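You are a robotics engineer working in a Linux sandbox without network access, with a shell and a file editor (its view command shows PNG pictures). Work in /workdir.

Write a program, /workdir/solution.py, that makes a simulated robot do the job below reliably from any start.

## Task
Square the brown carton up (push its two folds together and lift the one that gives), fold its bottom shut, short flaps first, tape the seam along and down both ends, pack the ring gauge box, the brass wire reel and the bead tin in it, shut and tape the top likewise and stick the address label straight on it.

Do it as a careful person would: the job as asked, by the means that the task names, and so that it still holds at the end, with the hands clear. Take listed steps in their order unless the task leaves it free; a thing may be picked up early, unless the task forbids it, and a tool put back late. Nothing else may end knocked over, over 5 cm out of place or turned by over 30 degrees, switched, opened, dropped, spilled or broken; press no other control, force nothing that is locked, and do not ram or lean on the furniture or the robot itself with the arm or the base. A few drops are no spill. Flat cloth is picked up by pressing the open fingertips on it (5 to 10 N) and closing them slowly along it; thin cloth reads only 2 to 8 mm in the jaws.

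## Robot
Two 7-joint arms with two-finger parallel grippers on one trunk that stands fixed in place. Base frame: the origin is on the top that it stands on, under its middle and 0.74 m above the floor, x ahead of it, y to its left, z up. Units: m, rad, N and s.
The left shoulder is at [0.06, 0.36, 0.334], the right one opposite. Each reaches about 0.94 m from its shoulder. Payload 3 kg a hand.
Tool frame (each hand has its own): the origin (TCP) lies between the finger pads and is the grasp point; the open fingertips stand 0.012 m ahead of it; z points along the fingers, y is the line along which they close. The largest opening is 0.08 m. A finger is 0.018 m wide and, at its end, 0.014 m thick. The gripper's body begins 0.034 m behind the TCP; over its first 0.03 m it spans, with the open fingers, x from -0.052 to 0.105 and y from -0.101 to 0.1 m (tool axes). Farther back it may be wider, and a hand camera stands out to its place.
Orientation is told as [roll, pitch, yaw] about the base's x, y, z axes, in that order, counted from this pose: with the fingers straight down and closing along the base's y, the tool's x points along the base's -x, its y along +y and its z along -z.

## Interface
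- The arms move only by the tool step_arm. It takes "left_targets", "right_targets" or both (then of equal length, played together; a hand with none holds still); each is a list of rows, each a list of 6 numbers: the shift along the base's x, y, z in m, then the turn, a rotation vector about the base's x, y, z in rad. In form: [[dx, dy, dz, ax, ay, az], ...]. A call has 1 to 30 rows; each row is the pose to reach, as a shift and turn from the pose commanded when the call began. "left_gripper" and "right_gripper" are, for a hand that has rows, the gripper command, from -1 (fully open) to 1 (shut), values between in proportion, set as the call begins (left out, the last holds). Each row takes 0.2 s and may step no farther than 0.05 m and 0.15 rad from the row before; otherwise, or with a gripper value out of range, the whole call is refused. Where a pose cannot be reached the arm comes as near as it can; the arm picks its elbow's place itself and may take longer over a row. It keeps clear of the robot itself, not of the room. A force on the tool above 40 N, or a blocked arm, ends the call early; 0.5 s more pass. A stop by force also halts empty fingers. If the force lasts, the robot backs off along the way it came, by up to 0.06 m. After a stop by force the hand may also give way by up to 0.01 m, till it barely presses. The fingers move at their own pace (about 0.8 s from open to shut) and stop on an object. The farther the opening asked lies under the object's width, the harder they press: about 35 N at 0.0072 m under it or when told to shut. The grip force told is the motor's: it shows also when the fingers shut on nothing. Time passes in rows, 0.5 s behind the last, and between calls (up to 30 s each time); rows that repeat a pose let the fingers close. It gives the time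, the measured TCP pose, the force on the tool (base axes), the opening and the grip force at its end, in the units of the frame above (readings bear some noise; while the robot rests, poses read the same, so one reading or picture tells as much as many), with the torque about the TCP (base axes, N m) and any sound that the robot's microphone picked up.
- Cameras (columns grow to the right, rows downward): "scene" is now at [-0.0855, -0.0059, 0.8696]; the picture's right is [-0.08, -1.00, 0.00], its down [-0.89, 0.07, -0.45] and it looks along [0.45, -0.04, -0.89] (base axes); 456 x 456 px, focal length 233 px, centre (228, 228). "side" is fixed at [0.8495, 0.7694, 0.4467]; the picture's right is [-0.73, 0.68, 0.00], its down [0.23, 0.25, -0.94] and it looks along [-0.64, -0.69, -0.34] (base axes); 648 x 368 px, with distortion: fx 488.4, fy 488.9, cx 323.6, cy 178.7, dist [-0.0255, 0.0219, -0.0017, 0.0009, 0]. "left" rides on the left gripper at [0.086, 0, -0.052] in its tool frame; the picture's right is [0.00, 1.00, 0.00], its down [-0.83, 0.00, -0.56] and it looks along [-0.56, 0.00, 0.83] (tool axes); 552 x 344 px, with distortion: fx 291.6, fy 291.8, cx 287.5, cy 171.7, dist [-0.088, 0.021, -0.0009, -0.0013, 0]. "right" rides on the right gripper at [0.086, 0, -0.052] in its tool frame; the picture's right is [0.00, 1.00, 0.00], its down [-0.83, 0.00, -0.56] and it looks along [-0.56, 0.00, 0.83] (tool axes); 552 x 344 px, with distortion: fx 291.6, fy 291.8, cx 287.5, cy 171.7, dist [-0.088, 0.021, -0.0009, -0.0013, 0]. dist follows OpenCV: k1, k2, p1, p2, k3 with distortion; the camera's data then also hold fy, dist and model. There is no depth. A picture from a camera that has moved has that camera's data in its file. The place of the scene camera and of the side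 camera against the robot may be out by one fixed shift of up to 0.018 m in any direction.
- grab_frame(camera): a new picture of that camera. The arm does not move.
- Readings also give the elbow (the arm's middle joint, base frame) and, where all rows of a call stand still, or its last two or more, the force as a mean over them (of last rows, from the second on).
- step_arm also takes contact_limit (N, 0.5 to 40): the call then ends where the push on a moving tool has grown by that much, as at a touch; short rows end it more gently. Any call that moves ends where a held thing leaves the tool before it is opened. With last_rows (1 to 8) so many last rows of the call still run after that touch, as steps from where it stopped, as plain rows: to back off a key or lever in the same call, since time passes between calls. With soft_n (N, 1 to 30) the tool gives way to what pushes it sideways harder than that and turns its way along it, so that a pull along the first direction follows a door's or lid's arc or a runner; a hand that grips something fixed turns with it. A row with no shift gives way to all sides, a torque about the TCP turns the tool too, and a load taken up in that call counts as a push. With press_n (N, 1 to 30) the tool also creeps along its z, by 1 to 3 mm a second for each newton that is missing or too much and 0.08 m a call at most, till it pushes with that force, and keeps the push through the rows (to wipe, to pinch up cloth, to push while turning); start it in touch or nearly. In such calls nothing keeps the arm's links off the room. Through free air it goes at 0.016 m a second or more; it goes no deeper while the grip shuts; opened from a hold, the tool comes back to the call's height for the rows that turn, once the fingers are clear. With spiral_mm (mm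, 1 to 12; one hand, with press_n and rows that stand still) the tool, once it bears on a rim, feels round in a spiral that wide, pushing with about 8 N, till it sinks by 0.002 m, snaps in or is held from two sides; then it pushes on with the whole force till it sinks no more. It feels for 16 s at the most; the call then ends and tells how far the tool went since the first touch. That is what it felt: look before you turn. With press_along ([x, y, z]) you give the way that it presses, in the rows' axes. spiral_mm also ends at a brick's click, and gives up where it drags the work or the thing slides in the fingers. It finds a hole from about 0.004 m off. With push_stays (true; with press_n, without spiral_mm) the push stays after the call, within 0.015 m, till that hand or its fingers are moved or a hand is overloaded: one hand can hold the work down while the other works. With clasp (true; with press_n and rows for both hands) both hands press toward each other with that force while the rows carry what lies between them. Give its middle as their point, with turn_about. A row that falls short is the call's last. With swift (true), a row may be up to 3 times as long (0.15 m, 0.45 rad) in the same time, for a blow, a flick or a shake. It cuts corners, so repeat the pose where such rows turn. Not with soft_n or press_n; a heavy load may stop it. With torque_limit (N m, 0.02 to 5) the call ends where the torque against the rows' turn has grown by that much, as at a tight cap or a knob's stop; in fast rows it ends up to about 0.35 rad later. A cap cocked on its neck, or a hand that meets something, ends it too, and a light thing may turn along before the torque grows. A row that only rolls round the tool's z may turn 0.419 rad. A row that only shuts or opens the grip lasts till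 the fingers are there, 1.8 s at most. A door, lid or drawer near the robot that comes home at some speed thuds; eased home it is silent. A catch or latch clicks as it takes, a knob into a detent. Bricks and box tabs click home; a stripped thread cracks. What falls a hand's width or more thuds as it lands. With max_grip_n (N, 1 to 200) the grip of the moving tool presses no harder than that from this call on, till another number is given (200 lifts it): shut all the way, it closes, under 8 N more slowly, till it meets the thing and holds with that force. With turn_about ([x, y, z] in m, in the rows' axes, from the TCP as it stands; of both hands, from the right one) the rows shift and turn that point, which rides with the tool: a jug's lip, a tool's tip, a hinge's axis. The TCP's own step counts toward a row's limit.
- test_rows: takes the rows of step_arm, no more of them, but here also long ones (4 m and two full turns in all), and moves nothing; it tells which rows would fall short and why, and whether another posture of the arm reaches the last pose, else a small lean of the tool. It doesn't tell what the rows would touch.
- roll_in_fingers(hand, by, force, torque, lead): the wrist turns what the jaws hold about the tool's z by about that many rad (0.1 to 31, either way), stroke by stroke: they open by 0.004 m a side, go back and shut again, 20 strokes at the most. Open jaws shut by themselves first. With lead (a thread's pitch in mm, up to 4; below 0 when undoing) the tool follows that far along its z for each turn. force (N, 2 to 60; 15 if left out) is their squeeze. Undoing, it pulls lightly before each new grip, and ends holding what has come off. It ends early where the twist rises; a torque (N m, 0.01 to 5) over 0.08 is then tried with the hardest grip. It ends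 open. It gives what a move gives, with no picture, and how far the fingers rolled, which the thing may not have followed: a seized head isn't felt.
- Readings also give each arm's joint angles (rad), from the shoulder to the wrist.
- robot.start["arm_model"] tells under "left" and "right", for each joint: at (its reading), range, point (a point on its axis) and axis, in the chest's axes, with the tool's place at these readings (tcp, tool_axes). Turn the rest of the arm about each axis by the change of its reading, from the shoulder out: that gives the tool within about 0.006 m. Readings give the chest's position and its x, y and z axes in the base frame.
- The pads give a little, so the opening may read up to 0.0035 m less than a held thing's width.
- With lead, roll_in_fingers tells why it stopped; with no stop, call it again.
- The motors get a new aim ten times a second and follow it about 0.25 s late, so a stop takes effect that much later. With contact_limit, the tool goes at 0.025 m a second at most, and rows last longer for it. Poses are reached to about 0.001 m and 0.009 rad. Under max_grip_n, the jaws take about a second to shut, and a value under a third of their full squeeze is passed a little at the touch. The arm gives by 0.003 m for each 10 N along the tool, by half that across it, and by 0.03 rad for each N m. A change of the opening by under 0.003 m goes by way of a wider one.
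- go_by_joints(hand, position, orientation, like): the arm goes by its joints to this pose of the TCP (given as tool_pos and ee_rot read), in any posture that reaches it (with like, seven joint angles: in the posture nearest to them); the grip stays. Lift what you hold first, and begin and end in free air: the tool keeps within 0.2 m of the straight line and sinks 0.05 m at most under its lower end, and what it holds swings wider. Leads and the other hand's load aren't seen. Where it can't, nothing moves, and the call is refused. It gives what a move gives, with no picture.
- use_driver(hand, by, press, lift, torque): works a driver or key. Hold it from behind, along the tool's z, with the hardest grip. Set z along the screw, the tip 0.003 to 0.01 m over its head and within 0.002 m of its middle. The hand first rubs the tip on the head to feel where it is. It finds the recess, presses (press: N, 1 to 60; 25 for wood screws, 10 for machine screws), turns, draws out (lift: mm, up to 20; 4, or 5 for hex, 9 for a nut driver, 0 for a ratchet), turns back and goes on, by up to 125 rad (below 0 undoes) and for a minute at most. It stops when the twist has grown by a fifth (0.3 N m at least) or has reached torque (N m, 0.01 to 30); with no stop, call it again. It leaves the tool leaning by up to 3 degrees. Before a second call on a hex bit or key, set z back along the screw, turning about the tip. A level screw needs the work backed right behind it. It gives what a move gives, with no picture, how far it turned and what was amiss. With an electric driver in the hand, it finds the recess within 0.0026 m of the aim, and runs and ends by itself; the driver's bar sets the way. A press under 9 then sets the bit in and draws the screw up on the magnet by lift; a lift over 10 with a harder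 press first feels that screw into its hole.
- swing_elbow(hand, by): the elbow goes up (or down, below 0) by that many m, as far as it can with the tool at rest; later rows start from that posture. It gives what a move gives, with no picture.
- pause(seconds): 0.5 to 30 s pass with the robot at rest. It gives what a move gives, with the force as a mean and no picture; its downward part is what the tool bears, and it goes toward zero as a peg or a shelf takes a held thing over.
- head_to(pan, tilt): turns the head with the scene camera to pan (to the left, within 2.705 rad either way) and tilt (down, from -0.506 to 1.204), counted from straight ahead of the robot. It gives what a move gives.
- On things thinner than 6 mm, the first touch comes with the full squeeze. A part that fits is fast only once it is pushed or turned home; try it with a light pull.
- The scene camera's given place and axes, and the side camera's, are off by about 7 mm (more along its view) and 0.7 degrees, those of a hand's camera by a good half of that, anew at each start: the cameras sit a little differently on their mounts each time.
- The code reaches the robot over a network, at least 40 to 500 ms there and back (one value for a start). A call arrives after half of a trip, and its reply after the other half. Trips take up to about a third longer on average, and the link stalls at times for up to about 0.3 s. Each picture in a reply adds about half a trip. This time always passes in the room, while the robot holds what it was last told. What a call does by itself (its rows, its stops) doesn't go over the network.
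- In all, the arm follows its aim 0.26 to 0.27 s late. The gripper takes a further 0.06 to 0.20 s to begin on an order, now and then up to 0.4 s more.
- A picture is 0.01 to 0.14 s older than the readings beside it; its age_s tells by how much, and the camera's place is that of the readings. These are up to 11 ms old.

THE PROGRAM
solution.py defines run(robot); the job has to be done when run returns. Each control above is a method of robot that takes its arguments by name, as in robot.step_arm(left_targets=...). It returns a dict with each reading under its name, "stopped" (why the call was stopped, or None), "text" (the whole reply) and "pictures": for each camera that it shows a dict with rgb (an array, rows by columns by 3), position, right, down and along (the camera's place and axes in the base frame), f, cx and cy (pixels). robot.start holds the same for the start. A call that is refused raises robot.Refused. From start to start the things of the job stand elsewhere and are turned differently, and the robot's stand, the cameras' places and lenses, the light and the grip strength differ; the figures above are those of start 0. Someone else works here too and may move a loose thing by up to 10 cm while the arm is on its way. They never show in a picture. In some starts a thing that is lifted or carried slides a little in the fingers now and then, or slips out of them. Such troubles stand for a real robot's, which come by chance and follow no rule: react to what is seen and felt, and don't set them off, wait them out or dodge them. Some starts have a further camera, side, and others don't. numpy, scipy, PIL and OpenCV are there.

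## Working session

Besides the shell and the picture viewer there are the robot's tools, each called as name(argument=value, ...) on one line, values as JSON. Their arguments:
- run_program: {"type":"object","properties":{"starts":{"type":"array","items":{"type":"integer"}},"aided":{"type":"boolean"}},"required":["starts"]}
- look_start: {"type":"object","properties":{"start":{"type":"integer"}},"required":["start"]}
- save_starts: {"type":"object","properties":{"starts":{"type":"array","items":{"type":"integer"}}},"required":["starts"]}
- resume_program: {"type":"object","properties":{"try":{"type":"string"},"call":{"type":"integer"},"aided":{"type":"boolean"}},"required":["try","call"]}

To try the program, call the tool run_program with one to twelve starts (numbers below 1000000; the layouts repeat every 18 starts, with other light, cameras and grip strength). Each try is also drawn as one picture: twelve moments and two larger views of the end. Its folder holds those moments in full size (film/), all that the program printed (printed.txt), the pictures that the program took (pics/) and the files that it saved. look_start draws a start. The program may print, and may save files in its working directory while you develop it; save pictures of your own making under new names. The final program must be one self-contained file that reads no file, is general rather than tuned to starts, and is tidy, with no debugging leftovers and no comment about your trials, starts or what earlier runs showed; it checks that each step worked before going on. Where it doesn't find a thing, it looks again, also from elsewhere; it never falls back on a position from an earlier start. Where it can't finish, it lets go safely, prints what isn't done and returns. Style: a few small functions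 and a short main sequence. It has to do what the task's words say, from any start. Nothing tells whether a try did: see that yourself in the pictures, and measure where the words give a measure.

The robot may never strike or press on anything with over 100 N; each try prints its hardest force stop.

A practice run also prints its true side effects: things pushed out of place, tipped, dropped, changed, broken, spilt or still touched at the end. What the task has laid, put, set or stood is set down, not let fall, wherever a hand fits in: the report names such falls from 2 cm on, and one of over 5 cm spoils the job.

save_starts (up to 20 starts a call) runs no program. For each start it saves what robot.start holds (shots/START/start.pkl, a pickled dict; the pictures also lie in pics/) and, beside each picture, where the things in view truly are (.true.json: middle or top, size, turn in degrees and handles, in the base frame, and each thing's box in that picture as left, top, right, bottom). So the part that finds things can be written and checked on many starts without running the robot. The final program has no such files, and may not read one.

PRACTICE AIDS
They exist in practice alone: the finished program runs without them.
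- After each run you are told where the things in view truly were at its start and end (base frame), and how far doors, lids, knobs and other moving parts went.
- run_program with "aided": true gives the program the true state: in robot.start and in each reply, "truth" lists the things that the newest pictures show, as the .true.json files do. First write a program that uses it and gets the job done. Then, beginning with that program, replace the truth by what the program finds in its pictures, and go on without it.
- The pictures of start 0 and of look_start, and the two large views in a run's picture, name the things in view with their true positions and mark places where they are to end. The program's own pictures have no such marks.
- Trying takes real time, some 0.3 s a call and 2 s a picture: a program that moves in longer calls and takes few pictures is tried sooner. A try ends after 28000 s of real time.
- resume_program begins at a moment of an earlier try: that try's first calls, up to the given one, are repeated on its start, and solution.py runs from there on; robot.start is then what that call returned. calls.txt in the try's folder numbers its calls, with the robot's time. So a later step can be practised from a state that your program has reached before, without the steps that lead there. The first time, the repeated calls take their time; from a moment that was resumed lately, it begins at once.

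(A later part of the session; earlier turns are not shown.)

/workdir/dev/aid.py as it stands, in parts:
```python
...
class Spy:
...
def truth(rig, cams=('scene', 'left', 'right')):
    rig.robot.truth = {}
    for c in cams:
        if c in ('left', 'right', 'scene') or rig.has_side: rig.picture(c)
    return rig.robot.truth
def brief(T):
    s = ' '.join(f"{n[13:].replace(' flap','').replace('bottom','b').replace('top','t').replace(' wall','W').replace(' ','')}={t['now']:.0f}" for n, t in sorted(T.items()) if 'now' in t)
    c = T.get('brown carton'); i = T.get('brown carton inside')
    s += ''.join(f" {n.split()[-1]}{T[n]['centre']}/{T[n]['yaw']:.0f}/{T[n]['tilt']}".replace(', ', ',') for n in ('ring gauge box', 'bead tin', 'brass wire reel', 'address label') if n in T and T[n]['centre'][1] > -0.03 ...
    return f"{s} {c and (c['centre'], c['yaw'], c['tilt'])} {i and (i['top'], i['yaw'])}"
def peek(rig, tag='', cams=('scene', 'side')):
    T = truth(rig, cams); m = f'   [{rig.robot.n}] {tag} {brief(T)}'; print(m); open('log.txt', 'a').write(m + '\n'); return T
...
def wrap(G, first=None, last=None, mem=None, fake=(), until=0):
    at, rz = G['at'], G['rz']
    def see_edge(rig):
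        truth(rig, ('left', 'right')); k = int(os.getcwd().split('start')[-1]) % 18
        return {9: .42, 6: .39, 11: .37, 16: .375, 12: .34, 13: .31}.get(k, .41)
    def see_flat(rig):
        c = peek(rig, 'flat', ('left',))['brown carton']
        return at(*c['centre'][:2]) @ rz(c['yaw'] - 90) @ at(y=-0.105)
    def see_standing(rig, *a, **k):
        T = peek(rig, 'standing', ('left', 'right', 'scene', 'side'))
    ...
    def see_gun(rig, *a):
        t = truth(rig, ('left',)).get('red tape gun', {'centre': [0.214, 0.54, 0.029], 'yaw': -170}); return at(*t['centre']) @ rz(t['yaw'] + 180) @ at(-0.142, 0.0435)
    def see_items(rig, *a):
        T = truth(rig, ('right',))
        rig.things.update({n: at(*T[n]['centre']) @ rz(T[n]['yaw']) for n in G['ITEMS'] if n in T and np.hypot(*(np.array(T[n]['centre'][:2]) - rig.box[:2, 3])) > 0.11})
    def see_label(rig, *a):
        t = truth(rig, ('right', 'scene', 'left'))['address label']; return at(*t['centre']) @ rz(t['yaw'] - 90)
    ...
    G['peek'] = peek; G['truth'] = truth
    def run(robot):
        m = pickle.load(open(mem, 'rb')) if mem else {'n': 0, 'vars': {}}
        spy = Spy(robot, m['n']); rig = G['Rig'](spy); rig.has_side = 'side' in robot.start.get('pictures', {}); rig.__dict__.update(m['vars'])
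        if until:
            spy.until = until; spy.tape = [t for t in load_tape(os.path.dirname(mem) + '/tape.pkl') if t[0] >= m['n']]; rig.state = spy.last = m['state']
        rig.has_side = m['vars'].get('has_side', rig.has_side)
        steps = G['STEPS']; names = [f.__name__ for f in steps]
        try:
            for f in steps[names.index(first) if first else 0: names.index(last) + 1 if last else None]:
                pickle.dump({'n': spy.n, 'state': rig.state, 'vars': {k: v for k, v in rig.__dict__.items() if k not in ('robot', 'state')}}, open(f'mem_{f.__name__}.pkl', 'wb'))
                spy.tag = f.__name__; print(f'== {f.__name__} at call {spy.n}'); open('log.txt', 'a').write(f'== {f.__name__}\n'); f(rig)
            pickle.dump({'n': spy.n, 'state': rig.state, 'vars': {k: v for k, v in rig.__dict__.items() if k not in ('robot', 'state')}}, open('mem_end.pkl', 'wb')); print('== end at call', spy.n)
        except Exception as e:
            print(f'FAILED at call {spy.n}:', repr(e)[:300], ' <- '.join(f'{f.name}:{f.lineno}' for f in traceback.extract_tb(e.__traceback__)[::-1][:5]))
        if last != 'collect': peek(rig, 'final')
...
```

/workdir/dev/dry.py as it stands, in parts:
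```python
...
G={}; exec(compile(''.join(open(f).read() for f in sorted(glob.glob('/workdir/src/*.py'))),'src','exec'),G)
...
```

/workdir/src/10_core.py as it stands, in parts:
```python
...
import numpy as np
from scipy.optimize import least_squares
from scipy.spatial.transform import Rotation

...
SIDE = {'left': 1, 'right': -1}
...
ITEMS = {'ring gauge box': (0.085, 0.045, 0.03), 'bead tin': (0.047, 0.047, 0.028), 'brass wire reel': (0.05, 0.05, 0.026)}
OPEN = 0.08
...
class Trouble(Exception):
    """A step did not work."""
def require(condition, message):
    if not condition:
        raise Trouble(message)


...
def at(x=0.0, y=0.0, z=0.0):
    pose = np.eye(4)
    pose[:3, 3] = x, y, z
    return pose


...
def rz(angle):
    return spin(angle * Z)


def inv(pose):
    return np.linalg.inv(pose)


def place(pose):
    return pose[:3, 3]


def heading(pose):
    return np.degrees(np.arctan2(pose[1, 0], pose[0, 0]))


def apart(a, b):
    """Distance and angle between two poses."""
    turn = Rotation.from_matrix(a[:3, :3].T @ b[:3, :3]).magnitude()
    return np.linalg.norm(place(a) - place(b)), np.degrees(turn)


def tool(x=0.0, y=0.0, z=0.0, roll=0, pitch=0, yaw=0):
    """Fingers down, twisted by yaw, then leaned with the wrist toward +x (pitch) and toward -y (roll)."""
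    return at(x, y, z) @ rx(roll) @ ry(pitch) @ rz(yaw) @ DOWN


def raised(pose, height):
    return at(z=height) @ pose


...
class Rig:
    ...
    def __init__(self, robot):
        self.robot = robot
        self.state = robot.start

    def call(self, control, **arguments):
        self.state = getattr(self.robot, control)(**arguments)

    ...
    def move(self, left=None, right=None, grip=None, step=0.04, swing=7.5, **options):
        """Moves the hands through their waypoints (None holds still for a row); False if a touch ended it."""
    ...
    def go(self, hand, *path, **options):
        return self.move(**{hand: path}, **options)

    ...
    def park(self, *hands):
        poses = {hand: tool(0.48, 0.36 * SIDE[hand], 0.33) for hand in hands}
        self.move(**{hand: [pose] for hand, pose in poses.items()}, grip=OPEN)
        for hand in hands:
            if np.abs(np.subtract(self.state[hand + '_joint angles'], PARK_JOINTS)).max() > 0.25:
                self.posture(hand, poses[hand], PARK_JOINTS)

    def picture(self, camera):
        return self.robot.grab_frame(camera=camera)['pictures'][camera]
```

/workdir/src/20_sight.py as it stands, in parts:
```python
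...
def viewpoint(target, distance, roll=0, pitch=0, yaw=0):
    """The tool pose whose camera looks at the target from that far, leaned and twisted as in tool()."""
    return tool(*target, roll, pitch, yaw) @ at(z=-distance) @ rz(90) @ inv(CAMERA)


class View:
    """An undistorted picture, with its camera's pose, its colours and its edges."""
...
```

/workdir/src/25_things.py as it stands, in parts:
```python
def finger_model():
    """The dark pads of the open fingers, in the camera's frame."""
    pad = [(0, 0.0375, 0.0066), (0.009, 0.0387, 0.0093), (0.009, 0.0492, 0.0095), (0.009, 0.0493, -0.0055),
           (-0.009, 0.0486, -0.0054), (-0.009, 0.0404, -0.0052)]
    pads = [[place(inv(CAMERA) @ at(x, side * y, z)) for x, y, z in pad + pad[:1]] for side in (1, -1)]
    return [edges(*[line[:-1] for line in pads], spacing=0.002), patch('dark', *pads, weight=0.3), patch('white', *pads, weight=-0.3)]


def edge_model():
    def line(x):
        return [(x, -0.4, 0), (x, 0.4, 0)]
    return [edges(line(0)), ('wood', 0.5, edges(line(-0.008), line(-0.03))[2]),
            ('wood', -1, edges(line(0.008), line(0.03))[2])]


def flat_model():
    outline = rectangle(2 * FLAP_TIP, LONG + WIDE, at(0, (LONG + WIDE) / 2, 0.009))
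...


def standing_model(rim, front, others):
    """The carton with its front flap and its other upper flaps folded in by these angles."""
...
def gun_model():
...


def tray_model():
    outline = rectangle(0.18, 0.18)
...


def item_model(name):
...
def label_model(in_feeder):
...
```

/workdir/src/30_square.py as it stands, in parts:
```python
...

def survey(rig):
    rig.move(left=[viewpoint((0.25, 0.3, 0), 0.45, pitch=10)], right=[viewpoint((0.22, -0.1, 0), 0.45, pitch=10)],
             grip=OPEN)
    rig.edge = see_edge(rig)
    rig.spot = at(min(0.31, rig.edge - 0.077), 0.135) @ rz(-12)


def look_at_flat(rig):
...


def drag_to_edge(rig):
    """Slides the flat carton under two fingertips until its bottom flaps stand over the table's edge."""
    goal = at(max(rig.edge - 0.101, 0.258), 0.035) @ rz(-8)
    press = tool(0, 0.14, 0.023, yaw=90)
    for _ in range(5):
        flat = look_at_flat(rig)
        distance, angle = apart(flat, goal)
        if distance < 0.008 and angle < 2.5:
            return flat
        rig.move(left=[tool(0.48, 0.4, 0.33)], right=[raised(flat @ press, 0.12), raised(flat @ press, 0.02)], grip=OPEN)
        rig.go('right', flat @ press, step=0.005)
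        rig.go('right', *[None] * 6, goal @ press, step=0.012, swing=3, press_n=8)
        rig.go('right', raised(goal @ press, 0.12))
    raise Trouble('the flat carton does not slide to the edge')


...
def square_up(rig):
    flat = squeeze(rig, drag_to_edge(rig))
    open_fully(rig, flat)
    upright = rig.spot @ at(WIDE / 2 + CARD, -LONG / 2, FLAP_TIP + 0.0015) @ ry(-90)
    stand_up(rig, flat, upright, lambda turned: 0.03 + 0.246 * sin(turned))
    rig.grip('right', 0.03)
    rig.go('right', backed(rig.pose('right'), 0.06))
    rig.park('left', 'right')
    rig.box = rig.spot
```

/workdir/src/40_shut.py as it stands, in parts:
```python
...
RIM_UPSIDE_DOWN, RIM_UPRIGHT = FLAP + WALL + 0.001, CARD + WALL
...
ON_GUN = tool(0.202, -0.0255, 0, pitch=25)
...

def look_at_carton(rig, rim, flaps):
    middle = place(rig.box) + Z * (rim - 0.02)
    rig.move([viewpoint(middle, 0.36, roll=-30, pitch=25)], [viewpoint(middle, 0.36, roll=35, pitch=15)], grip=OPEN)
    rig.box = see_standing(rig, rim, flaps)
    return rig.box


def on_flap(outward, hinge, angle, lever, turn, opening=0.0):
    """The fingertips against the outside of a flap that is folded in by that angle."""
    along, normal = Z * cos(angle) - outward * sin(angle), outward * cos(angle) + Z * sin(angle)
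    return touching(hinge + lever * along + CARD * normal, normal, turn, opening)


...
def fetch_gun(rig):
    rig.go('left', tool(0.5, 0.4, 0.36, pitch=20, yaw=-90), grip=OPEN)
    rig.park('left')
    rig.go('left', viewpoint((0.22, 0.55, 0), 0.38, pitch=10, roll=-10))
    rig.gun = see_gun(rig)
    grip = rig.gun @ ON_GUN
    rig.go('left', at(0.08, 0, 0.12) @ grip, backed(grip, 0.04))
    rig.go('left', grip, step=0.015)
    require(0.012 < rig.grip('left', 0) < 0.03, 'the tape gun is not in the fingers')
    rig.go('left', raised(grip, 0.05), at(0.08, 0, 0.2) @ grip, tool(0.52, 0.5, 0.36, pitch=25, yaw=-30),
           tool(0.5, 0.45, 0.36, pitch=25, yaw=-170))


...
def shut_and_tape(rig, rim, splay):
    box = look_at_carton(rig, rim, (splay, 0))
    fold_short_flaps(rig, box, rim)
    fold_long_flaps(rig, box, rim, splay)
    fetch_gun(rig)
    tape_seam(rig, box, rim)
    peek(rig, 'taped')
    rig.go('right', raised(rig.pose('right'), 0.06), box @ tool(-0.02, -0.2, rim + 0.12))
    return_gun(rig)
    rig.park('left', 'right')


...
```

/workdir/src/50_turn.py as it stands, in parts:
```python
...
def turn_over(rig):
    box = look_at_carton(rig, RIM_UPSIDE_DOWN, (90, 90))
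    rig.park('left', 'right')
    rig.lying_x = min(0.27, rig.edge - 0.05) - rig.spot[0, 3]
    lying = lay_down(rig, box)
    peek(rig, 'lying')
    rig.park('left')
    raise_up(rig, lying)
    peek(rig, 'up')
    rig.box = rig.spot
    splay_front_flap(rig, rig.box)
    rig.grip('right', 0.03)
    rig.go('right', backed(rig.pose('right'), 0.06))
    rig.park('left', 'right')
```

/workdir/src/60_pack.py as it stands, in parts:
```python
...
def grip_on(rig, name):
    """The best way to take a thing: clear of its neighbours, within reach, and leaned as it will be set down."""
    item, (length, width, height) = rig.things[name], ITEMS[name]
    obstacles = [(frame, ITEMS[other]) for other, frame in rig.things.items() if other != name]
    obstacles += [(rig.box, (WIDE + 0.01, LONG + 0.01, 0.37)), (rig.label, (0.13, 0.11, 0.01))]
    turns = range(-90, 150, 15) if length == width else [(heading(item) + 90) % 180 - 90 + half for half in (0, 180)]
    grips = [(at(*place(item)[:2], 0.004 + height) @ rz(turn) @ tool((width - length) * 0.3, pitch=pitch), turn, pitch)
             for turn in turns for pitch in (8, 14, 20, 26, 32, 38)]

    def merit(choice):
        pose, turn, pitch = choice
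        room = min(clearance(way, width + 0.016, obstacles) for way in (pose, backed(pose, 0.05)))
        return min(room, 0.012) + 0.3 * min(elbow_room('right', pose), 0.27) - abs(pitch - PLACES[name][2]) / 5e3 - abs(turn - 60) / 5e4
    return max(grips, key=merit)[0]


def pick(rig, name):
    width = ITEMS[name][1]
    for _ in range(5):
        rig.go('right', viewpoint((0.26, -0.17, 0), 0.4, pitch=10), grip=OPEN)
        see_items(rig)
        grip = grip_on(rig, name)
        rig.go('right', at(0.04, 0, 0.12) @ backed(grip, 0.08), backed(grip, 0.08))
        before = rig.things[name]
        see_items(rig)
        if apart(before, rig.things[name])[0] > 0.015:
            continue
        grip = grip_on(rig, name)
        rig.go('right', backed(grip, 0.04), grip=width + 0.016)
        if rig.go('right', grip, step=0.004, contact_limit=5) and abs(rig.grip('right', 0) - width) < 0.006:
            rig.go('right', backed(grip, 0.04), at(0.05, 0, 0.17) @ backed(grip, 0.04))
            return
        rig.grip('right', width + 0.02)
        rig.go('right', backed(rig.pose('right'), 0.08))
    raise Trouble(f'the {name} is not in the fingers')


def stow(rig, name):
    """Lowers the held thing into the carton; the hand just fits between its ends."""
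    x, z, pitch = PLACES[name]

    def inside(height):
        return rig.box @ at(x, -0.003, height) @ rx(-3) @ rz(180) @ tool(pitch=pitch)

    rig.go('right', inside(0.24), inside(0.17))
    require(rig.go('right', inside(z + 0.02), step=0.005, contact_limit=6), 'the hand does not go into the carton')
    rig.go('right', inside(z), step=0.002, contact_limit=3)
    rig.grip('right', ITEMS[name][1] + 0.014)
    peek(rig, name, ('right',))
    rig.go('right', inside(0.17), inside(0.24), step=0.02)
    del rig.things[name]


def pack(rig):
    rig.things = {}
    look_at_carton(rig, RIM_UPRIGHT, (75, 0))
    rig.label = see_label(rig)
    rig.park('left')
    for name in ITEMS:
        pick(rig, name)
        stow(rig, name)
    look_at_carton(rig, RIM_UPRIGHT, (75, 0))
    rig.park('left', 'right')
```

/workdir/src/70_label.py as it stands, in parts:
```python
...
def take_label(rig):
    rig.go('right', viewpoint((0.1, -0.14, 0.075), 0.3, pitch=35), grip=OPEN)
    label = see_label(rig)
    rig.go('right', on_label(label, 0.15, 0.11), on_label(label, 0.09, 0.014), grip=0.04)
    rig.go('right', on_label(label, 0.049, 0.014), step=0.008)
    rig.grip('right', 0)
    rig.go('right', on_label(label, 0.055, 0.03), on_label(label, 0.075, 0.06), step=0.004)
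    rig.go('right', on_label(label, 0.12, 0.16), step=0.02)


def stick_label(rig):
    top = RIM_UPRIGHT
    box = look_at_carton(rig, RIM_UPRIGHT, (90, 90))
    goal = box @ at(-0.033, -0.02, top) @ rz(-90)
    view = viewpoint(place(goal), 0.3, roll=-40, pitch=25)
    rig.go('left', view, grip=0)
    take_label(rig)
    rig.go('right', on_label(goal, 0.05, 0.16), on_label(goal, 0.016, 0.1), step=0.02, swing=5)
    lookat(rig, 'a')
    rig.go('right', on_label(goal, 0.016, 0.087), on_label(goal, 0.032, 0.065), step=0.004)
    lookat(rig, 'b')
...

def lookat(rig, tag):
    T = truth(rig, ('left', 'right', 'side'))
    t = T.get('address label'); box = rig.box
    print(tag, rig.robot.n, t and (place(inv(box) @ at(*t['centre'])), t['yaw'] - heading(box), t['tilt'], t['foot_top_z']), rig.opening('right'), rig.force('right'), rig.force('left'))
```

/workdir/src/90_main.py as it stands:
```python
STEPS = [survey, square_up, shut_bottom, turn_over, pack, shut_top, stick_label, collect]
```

```bash
cd /workdir; rm src/80_exp.py; cat >> src/25_things.py <<'E'
# Each thing's model, and the height of its frame above the table.
MODELS = {'flat carton': (flat_model(), 0), 'tape gun': (gun_model(), 0.029), 'address label': (label_model(True), 0.075),
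          'tray': (tray_model(), 0.012), **{name: (item_model(name), 0.004 + ITEMS[name][2] / 2) for name in ITEMS}}
FOUND = 0.4


def middle_of(name):
    return at(*np.vstack([part[2][:, :2] for part in MODELS[name][0]]).mean(axis=0))


def over(target, distance, hand):
    """A viewpoint above the target, leaned where the target lies near the robot."""
    pitch = np.clip(np.degrees(np.arctan2(0.28 - target[0], distance)), 10, 35)
    return viewpoint(target, distance, pitch=pitch, roll=-10 * SIDE[hand] * (abs(target[1]) > 0.45))


def best_place(view, name):
    """Where in the whole view a thing is most likely, and how well it fits there."""
    model, height = MODELS[name]
    target = place(view.pose @ at(z=(height - view.pose[2, 3]) / view.pose[2, 2]))
    return fit([view], model, at(*target) @ inv(middle_of(name)), (0.25, 0.38, 0, 180, 0))


def search(rig, hand, name):
    """Looks for a thing from one place after another."""
    for x, y in ((0.25, 0.15), (0.1, 0.1), (0.15, 0.55), (0.45, 0.3), (0.3, -0.1)):
        rig.go(hand, over((x, y * SIDE[hand], 0), 0.45, hand))
        pose, score = best_place(rig.view(hand), name)
        if score > FOUND + 0.05:
            rig.things[name] = pose
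            return pose
    raise Trouble(f'the {name} is not to be seen')


def glance(rig, view, name, reach=0.13):
    """Brings the known place of a thing up to date; False if the view does not show it near there."""
    pose, score = fit([view], MODELS[name][0], rig.things[name], (reach, reach, 0, 700 * reach, 0))
    if score > FOUND:
        rig.things[name] = pose
    return score > FOUND


def look_at(rig, hand, name, distance):
    """Looks at a thing from above; searches for it if it is not where it was."""
    for _ in range(2):
        if name in rig.things:
            rig.go(hand, over(place(rig.things[name] @ middle_of(name)), distance, hand), grip=OPEN)
            if glance(rig, rig.view(hand), name):
                return rig.things[name]
        search(rig, hand, name)
    return rig.things[name]


def survey(rig):
    """Sets the hand cameras right by the fingers in their pictures, and finds the things and the table's edge."""
    rig.move(*[[viewpoint((0.22, 0.27 * side, 0), 0.5, pitch=15)] for side in (1, -1)], grip=OPEN)
    for hand in SIDE:
        view = rig.view(hand)
        fingers, _ = fit([view], finger_model(), view.pose, (0.01, 0.012, 0.018, 1.2, 0), 3000)
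        rig.correction[hand] = rig.correction[hand] @ inv(fingers) @ view.pose
    views = [rig.view(hand) for hand in SIDE]
    for name in ('flat carton', 'tape gun', 'address label', 'tray'):
        pose, score = max((best_place(view, name) for view in views), key=lambda found: found[1])
        if score > FOUND:
            rig.things[name] = pose
    edge, score = fit(views, edge_model(), at(0.38), (0.2, 0, 0, 50, 0), 3000)
    require(score > 0.3, "the table's edge is not to be seen")
    rig.edge = edge[0, 3]
    rig.spot = at(min(0.31, rig.edge - 0.089), 0.135) @ rz(-12)


E
python - <<'E'
import re
def sub(f,a,b,c=1):
    s=open(f).read(); assert a in s,(f,a); open(f,'w').write(s.replace(a,b) if c==0 else s.replace(a,b,c))
f='src/10_core.py'
sub(f,"from scipy.optimize import least_squares\n","")
sub(f,"        self.state = robot.start\n","        self.state = robot.start\n        self.correction = dict.fromkeys(SIDE, np.eye(4))\n        self.things = {}\n")
sub(f,"""    def picture(self, camera):
        return self.robot.grab_frame(camera=camera)['pictures'][camera]
""","""    def view(self, hand):
        self.go(hand, None, None)
        return View(self.robot.grab_frame(camera=hand)['pictures'][hand], self.correction[hand])
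""".replace("        self.go(hand, None, None)\n",""))
f='src/30_square.py'; s=open(f).read(); a=s.index("\n\ndef survey"); b=s.index("def drag_to_edge"); open(f,'w').write(s[:a].rstrip()+"\n\n"+s[b:])
sub(f,"rig.edge - 0.101","rig.edge - 0.113")
sub(f,"        flat = look_at_flat(rig)\n","        flat = look_at(rig, 'left', 'flat carton', 0.4)\n")
sub(f,"        rig.go('right', raised(goal @ press, 0.12))\n","        rig.go('right', raised(goal @ press, 0.12), tool(0.45, -0.15, 0.3, yaw=45))\n        rig.things['flat carton'] = goal\n")
f='src/40_shut.py'
s=open(f).read(); a=s.index("def look_at_carton"); b=s.index("def on_flap")
open(f,'w').write(s[:a]+'''def look_at_carton(rig, rim, front, others):
    """Finds the standing carton, whose front flap and other upper flaps should be folded in by these angles."""
    for distance, pitch in ((0.36, 20), (0.4, 8), (0.42, 30)):
        middle = place(rig.box) + Z * (rim - 0.02)
        rig.move([viewpoint(middle, distance, roll=-30, pitch=pitch + 5)], [viewpoint(middle, distance, roll=35, pitch=pitch - 5)],
                 grip=OPEN)
        rig.views = [rig.view(hand) for hand in SIDE]
        box, score = fit(rig.views, standing_model(rim, front, others), rig.box, (0.12, 0.12, 0, 35, 8), 6000)
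        if score > FOUND:
            rig.box = at(*place(box)) @ rz(heading(box @ rz(90)) - 90)
            return rig.box
    raise Trouble('the carton does not stand as it should')


'''+s[b:])
sub(f,"""    rig.go('left', viewpoint((0.22, 0.55, 0), 0.38, pitch=10, roll=-10))
    rig.gun = see_gun(rig)
    grip = rig.gun @ ON_GUN
""","""    grip = look_at(rig, 'left', 'tape gun', 0.38) @ ON_GUN
""")
sub(f,"    grip = rig.gun @ ON_GUN\n","    grip = rig.things['tape gun'] @ ON_GUN\n")
sub(f,"look_at_carton(rig, rim, (splay, 0))","look_at_carton(rig, rim, -1.12 * splay, 0)")
sub(f,"    peek(rig, 'taped')\n","")
f='src/50_turn.py'
for t in ('splayed','lying','up'): sub(f,f"    peek(rig, '{t}')\n","")
sub(f,"RIM_UPSIDE_DOWN, (90, 90))","RIM_UPSIDE_DOWN, 90, 90)"); sub(f,"rig.edge - 0.05)","rig.edge - 0.062)")
f='src/60_pack.py'
sub(f,"    peek(rig, name, ('right',))\n","")
sub(f,"[(frame, ITEMS[other]) for other, frame in rig.things.items() if other != name]","[(rig.things[other], ITEMS[other]) for other in ITEMS if other != name and other in rig.things]")
sub(f,"(rig.label, (0.13","(rig.things['address label'], (0.13")
sub(f,"""        rig.go('right', viewpoint((0.26, -0.17, 0), 0.4, pitch=10), grip=OPEN)
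        see_items(rig)
""","""        see_items(rig, name)
""")
sub(f,"""        see_items(rig)
        if apart(before, rig.things[name])[0] > 0.015:
""","""        if not glance(rig, rig.view('right'), name, 0.02) or apart(before, rig.things[name])[0] > 0.015:
""")
sub(f,"def pick(rig","""def see_items(rig, wanted):
    \"\"\"Finds the things that are still to be packed, on the tray or near it.\"\"\"
    tray = place(rig.things['tray'] if 'tray' in rig.things else search(rig, 'right', 'tray'))
    rig.go('right', over(tray, 0.4, 'right'), grip=OPEN)
    view = rig.view('right')
    for name in set(ITEMS) - rig.packed:
        rig.things[name] = at(*tray[:2], MODELS[name][1])
        if not glance(rig, view, name, 0.18):
            del rig.things[name]
    if wanted not in rig.things:
        look_at(rig, 'right', wanted, 0.35)


def pick(rig""")
sub(f,"    del rig.things[name]\n\n\ndef pack","    del rig.things[name]\n    rig.packed.add(name)\n\n\ndef pack")
sub(f,"""    rig.things = {}
    look_at_carton(rig, RIM_UPRIGHT, (75, 0))
    rig.label = see_label(rig)
""","""    rig.packed = set()
    look_at_carton(rig, RIM_UPRIGHT, -76, 0)
""")
sub(f,"    look_at_carton(rig, RIM_UPRIGHT, (75, 0))\n    rig.park('left', 'right')","    rig.park('left', 'right')")
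f='src/70_label.py'; s=open(f).read()
s=re.sub(r"    lookat\(rig, '.'\)\n","",s); s=s[:s.index("def lookat")]
s=s.replace("""    rig.go('right', viewpoint((0.1, -0.14, 0.075), 0.3, pitch=35), grip=OPEN)
    label = see_label(rig)
""","""    label = look_at(rig, 'right', 'address label', 0.3)
""").replace("RIM_UPRIGHT, (90, 90))","RIM_UPRIGHT, 90, 90)")
open(f,'w').write(s)
open('src/90_main.py','w').write("STEPS = [survey, square_up, shut_bottom, turn_over, pack, shut_top, stick_label]\n")
# dev hook
f='dev/aid.py'; s=open(f).read(); a=s.index("    at, rz = G['at']"); b=s.index("    def run(robot)")
s=s[:a]+'''    def note(m, show=True):
        open('log.txt', 'a').write(m + '\\n')
        if show: print(m)
    fit0 = G['fit']
    def fit(views, model, guess, reach, *a):
        P, sc = fit0(views, model, guess, reach, *a); import sys; fr = sys._getframe(1)
        note(f"   fit {fr.f_code.co_name} {fr.f_locals.get('name', '')} {P[:3, 3].round(4).tolist()} yaw {G['heading'](P @ G['rz'](90)) - 90:.1f} shear {np.degrees(P[:3, 0] @ P[:3, 1]):.1f} score {sc:.2f}", False)
        return P, sc
    G['fit'] = fit
    def after(name, cams):
        f = G[name]
        def g(rig, *a, **k):
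            note(f'-- {name}', False); r = f(rig, *a, **k)
            if cams and rig.aided:
                T = truth(rig, cams); note(f'   [{rig.robot.n}] {name} {brief(T)}', False)
            return r
        g.__name__ = name; G[name] = g
    for n in ('drag_to_edge', 'squeeze', 'open_fully', 'stand_up', 'look_at_carton', 'fold_short_flaps', 'fold_long_flaps', 'fetch_gun', 'tape_seam', 'lay_down', 'splay_front_flap', 'stow', 'take_label'):
        if n in G: after(n, ('scene',))
    for n in ('pick', 'return_gun', 'raise_up', 'hold_back_flap'):
        if n in G: after(n, ())
'''+s[b:]
s=s.replace("rig.picture(c)","rig.robot.grab_frame(camera=c)").replace("rig.__dict__.update(m['vars'])","rig.__dict__.update(m['vars']); rig.aided = 'truth' in robot.start").replace("if k not in ('robot', 'state')}","if k not in ('robot', 'state', 'views')}")
s=s.replace("print(f'== {f.__name__} at call {spy.n}'); ","print(f'{f.__name__}@{spy.n}', end=' '); ")
open(f,'w').write(s)
E
python dev/mk.py; sed -n 1,200p dev/dry.py | head -60
```

```text
"""kinematic dry run: dry.py edge phase[,phase] [gunx guny gunyaw]"""
import sys,glob,traceback,numpy as np
from kin import *
G={}; exec(compile(''.join(open(f).read() for f in sorted(glob.glob('/workdir/src/*.py'))),'src','exec'),G)
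at,rz=G['at'],G['rz']
class Fake:
    Refused=RuntimeError
    def __init__(s): s.q={h:np.array(G['PARK_JOINTS']) for h in ('left','right')}; s.o={'left':.08,'right':.08}; s.verbose=False; s.rec=[]; s.start=s.state()
    def state(s,stop=None):
        d={'stopped':stop,'text':''}
        for h in s.q:
            p,R=fk(h,s.q[h]); d.update({h+'_tool_pos':p,h+'_ee_rot':Rot.from_matrix(R@DOWN).as_euler('xyz'),h+'_contact_force':np.zeros(3),h+'_opening':s.o[h],h+'_joint angles':s.q[h]})
        return d
    def where(s):
        f=[f for f in traceback.extract_stack() if f.filename=='src' and f.name not in ('call','move','go','grip','posture','park','roll')]; return f'{f[-1].name}:{f[-1].lineno}'
    def step_arm(s,**k):
        Q={}
        for h in s.q:
            if h+'_gripper' in k: s.o[h]=0.04*(1-k[h+'_gripper']) or (0.047 if s.where().startswith('pick') else 0)
            if h+'_targets' in k:
                p,R=fk(h,s.q[h]); rows=np.array(k[h+'_targets']); Q[h]=track(h,s.q[h],[(p+r[:3],Rot.from_rotvec(r[3:]).as_matrix()@R) for r in rows],step=0.03)
        n=len(rows); s.rec.append((s.where(),{h:[fk(h,q) for q in Q[h]] for h in Q},{h:Q.get(h,[s.q[h]]*n) for h in s.q},dict(s.o))); idx=sorted(set(range(0,n,3))|{n-1}); out=[]
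        for h in Q:
            m=min((margin(q),int(np.argmin(np.minimum(q-LO,HI-q)))+1) for q in Q[h]); g=min(selfgap(h,Q[h][i]) for i in idx); s.q[h]=Q[h][-1]
            if s.verbose or m[0]<0.04 or (g[0]<0.005 and g[2]!='table'): out.append(f'{h[0].upper()} m={m[0]:.2f}(j{m[1]}) gap={g[0]:.3f} {g[1]}-{g[2]} q={np.round(s.q[h],1).tolist()}')
        gg=min(gap(*[caps(h,Q[h][i] if h in Q else s.q[h],s.o[h]) for h in s.q]) for i in idx)
        if gg[0]<0.0: out.append('ARMS %.3f %s-%s'%gg)
        if out: print(s.where(),' | '.join(out).replace(', ',' '))
        return s.state('as was asked' if 'contact_limit' in k and s.where()[:4] not in ('pick','stow') else None)
    def go_by_joints(s,hand,position,orientation,like):
        s.rec.append((s.where(),hand,(np.array(position),Rot.from_euler('xyz',orientation).as_matrix()@DOWN),s.q[hand])); S=family(hand,*s.rec[-1][2],ds=0.1)
        if not S: print(s.where(),'UNREACHABLE'); return s.state()
        q=min(S,key=lambda q:np.linalg.norm(q-like))
        if s.verbose: print(s.where(),hand,'posture',np.round(s.q[hand],1),'->',np.round(q,1))
        s.q[hand]=q; return s.state()
    def pause(s,**k): return s.state()
def dry(edge,phases,gun=(0.214,0.54,10),verbose=False,**see):
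    f=Fake(); f.verbose=verbose; rig=G['Rig'](f); rig.edge=edge; rig.box=rig.spot=at(min(.31,edge-.077),.135)@rz(-12)
    G.update(require=lambda c,m:None,peek=lambda *a,**k:None,lookat=lambda *a:None,see_label=lambda r,*a:{.31:at(.01,-.17,.075)@rz(-23),.34:at(.04,-.18,.075)@rz(-6),.42:at(.08,-.17,.075)@rz(18),.39:at(.04,-.15,.075),.37:at(.04,-.13,.075)@rz(-7),.375:at(.03,-.13,.075)}.get(edge,at(.08,-.13,.075)),see_edge=lambda r:edge,see_flat=lambda r:at(max(edge-.101,.258),.035)@rz(-8),see_standing=lambda r,*a:r.box,see_gun=lambda r,*a:at(*gun[:2],.029)@rz(gun[2])@at(-.142,.0435)); G.update(see)
    for p in phases: print('==',edge,p); G[p](rig)
    if '-o' in sys.argv: optimise(f.rec)
def optimise(rec):
    for i,(w,h,pose,q_in) in enumerate(rec):
        if not isinstance(h,str) or np.allclose(pose[0],[.48,.36*(1 if h=='left' else -1),.33]): continue
        o='left' if h=='right' else 'right'; S=[]; O=[]
        for r in rec[i+1:]:
            if isinstance(r[1],str):
                if r[1]==h: break
                continue
            if r[0].startswith('park') or (h in r[1] and np.allclose(r[1][h][-1][0],[.48,.36*(1 if h=='left' else -1),.33],atol=.002)): break
            n=len(r[2][h])
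            for j in sorted(set(range(2,n,4))|{n-1}): S.append(fk(h,r[2][h][j])); O.append((caps(o,r[2][o][j],r[3][o]),r[3][h]))
        res=[]
        for q0 in [q_in]+family(h,*pose,ds=0.3):
            if q0 is not q_in and (abs(q0[0])>1.9 or abs(q0[2])>1.9): continue
            Q=track(h,q0,S,step=0.05); m=min(margin(q) for q in [q0]+Q)
            if m<-0.1 and q0 is not q_in: continue
            g=min(selfgap(h,q) for q in Q); a=min(gap({k:v for k,v in caps(h,q,op).items() if k[0]=='l'},c) for q,(c,op) in zip(Q,O))
            res.append((min(m,.3)+5*min(g[0] if g[2]!='table' else .04,.04)+5*min(a[0],.05)-.025*np.linalg.norm(q0-q_in),m,g,a,q0,Q[-1]))
        f=lambda r:('m=%.2f'%r[1]+' s=%.3f %s-%s'%r[2]+' a=%.3f %s-%s '%r[3]+str(np.round(r[4],1).tolist())).replace(', ',' ')
```

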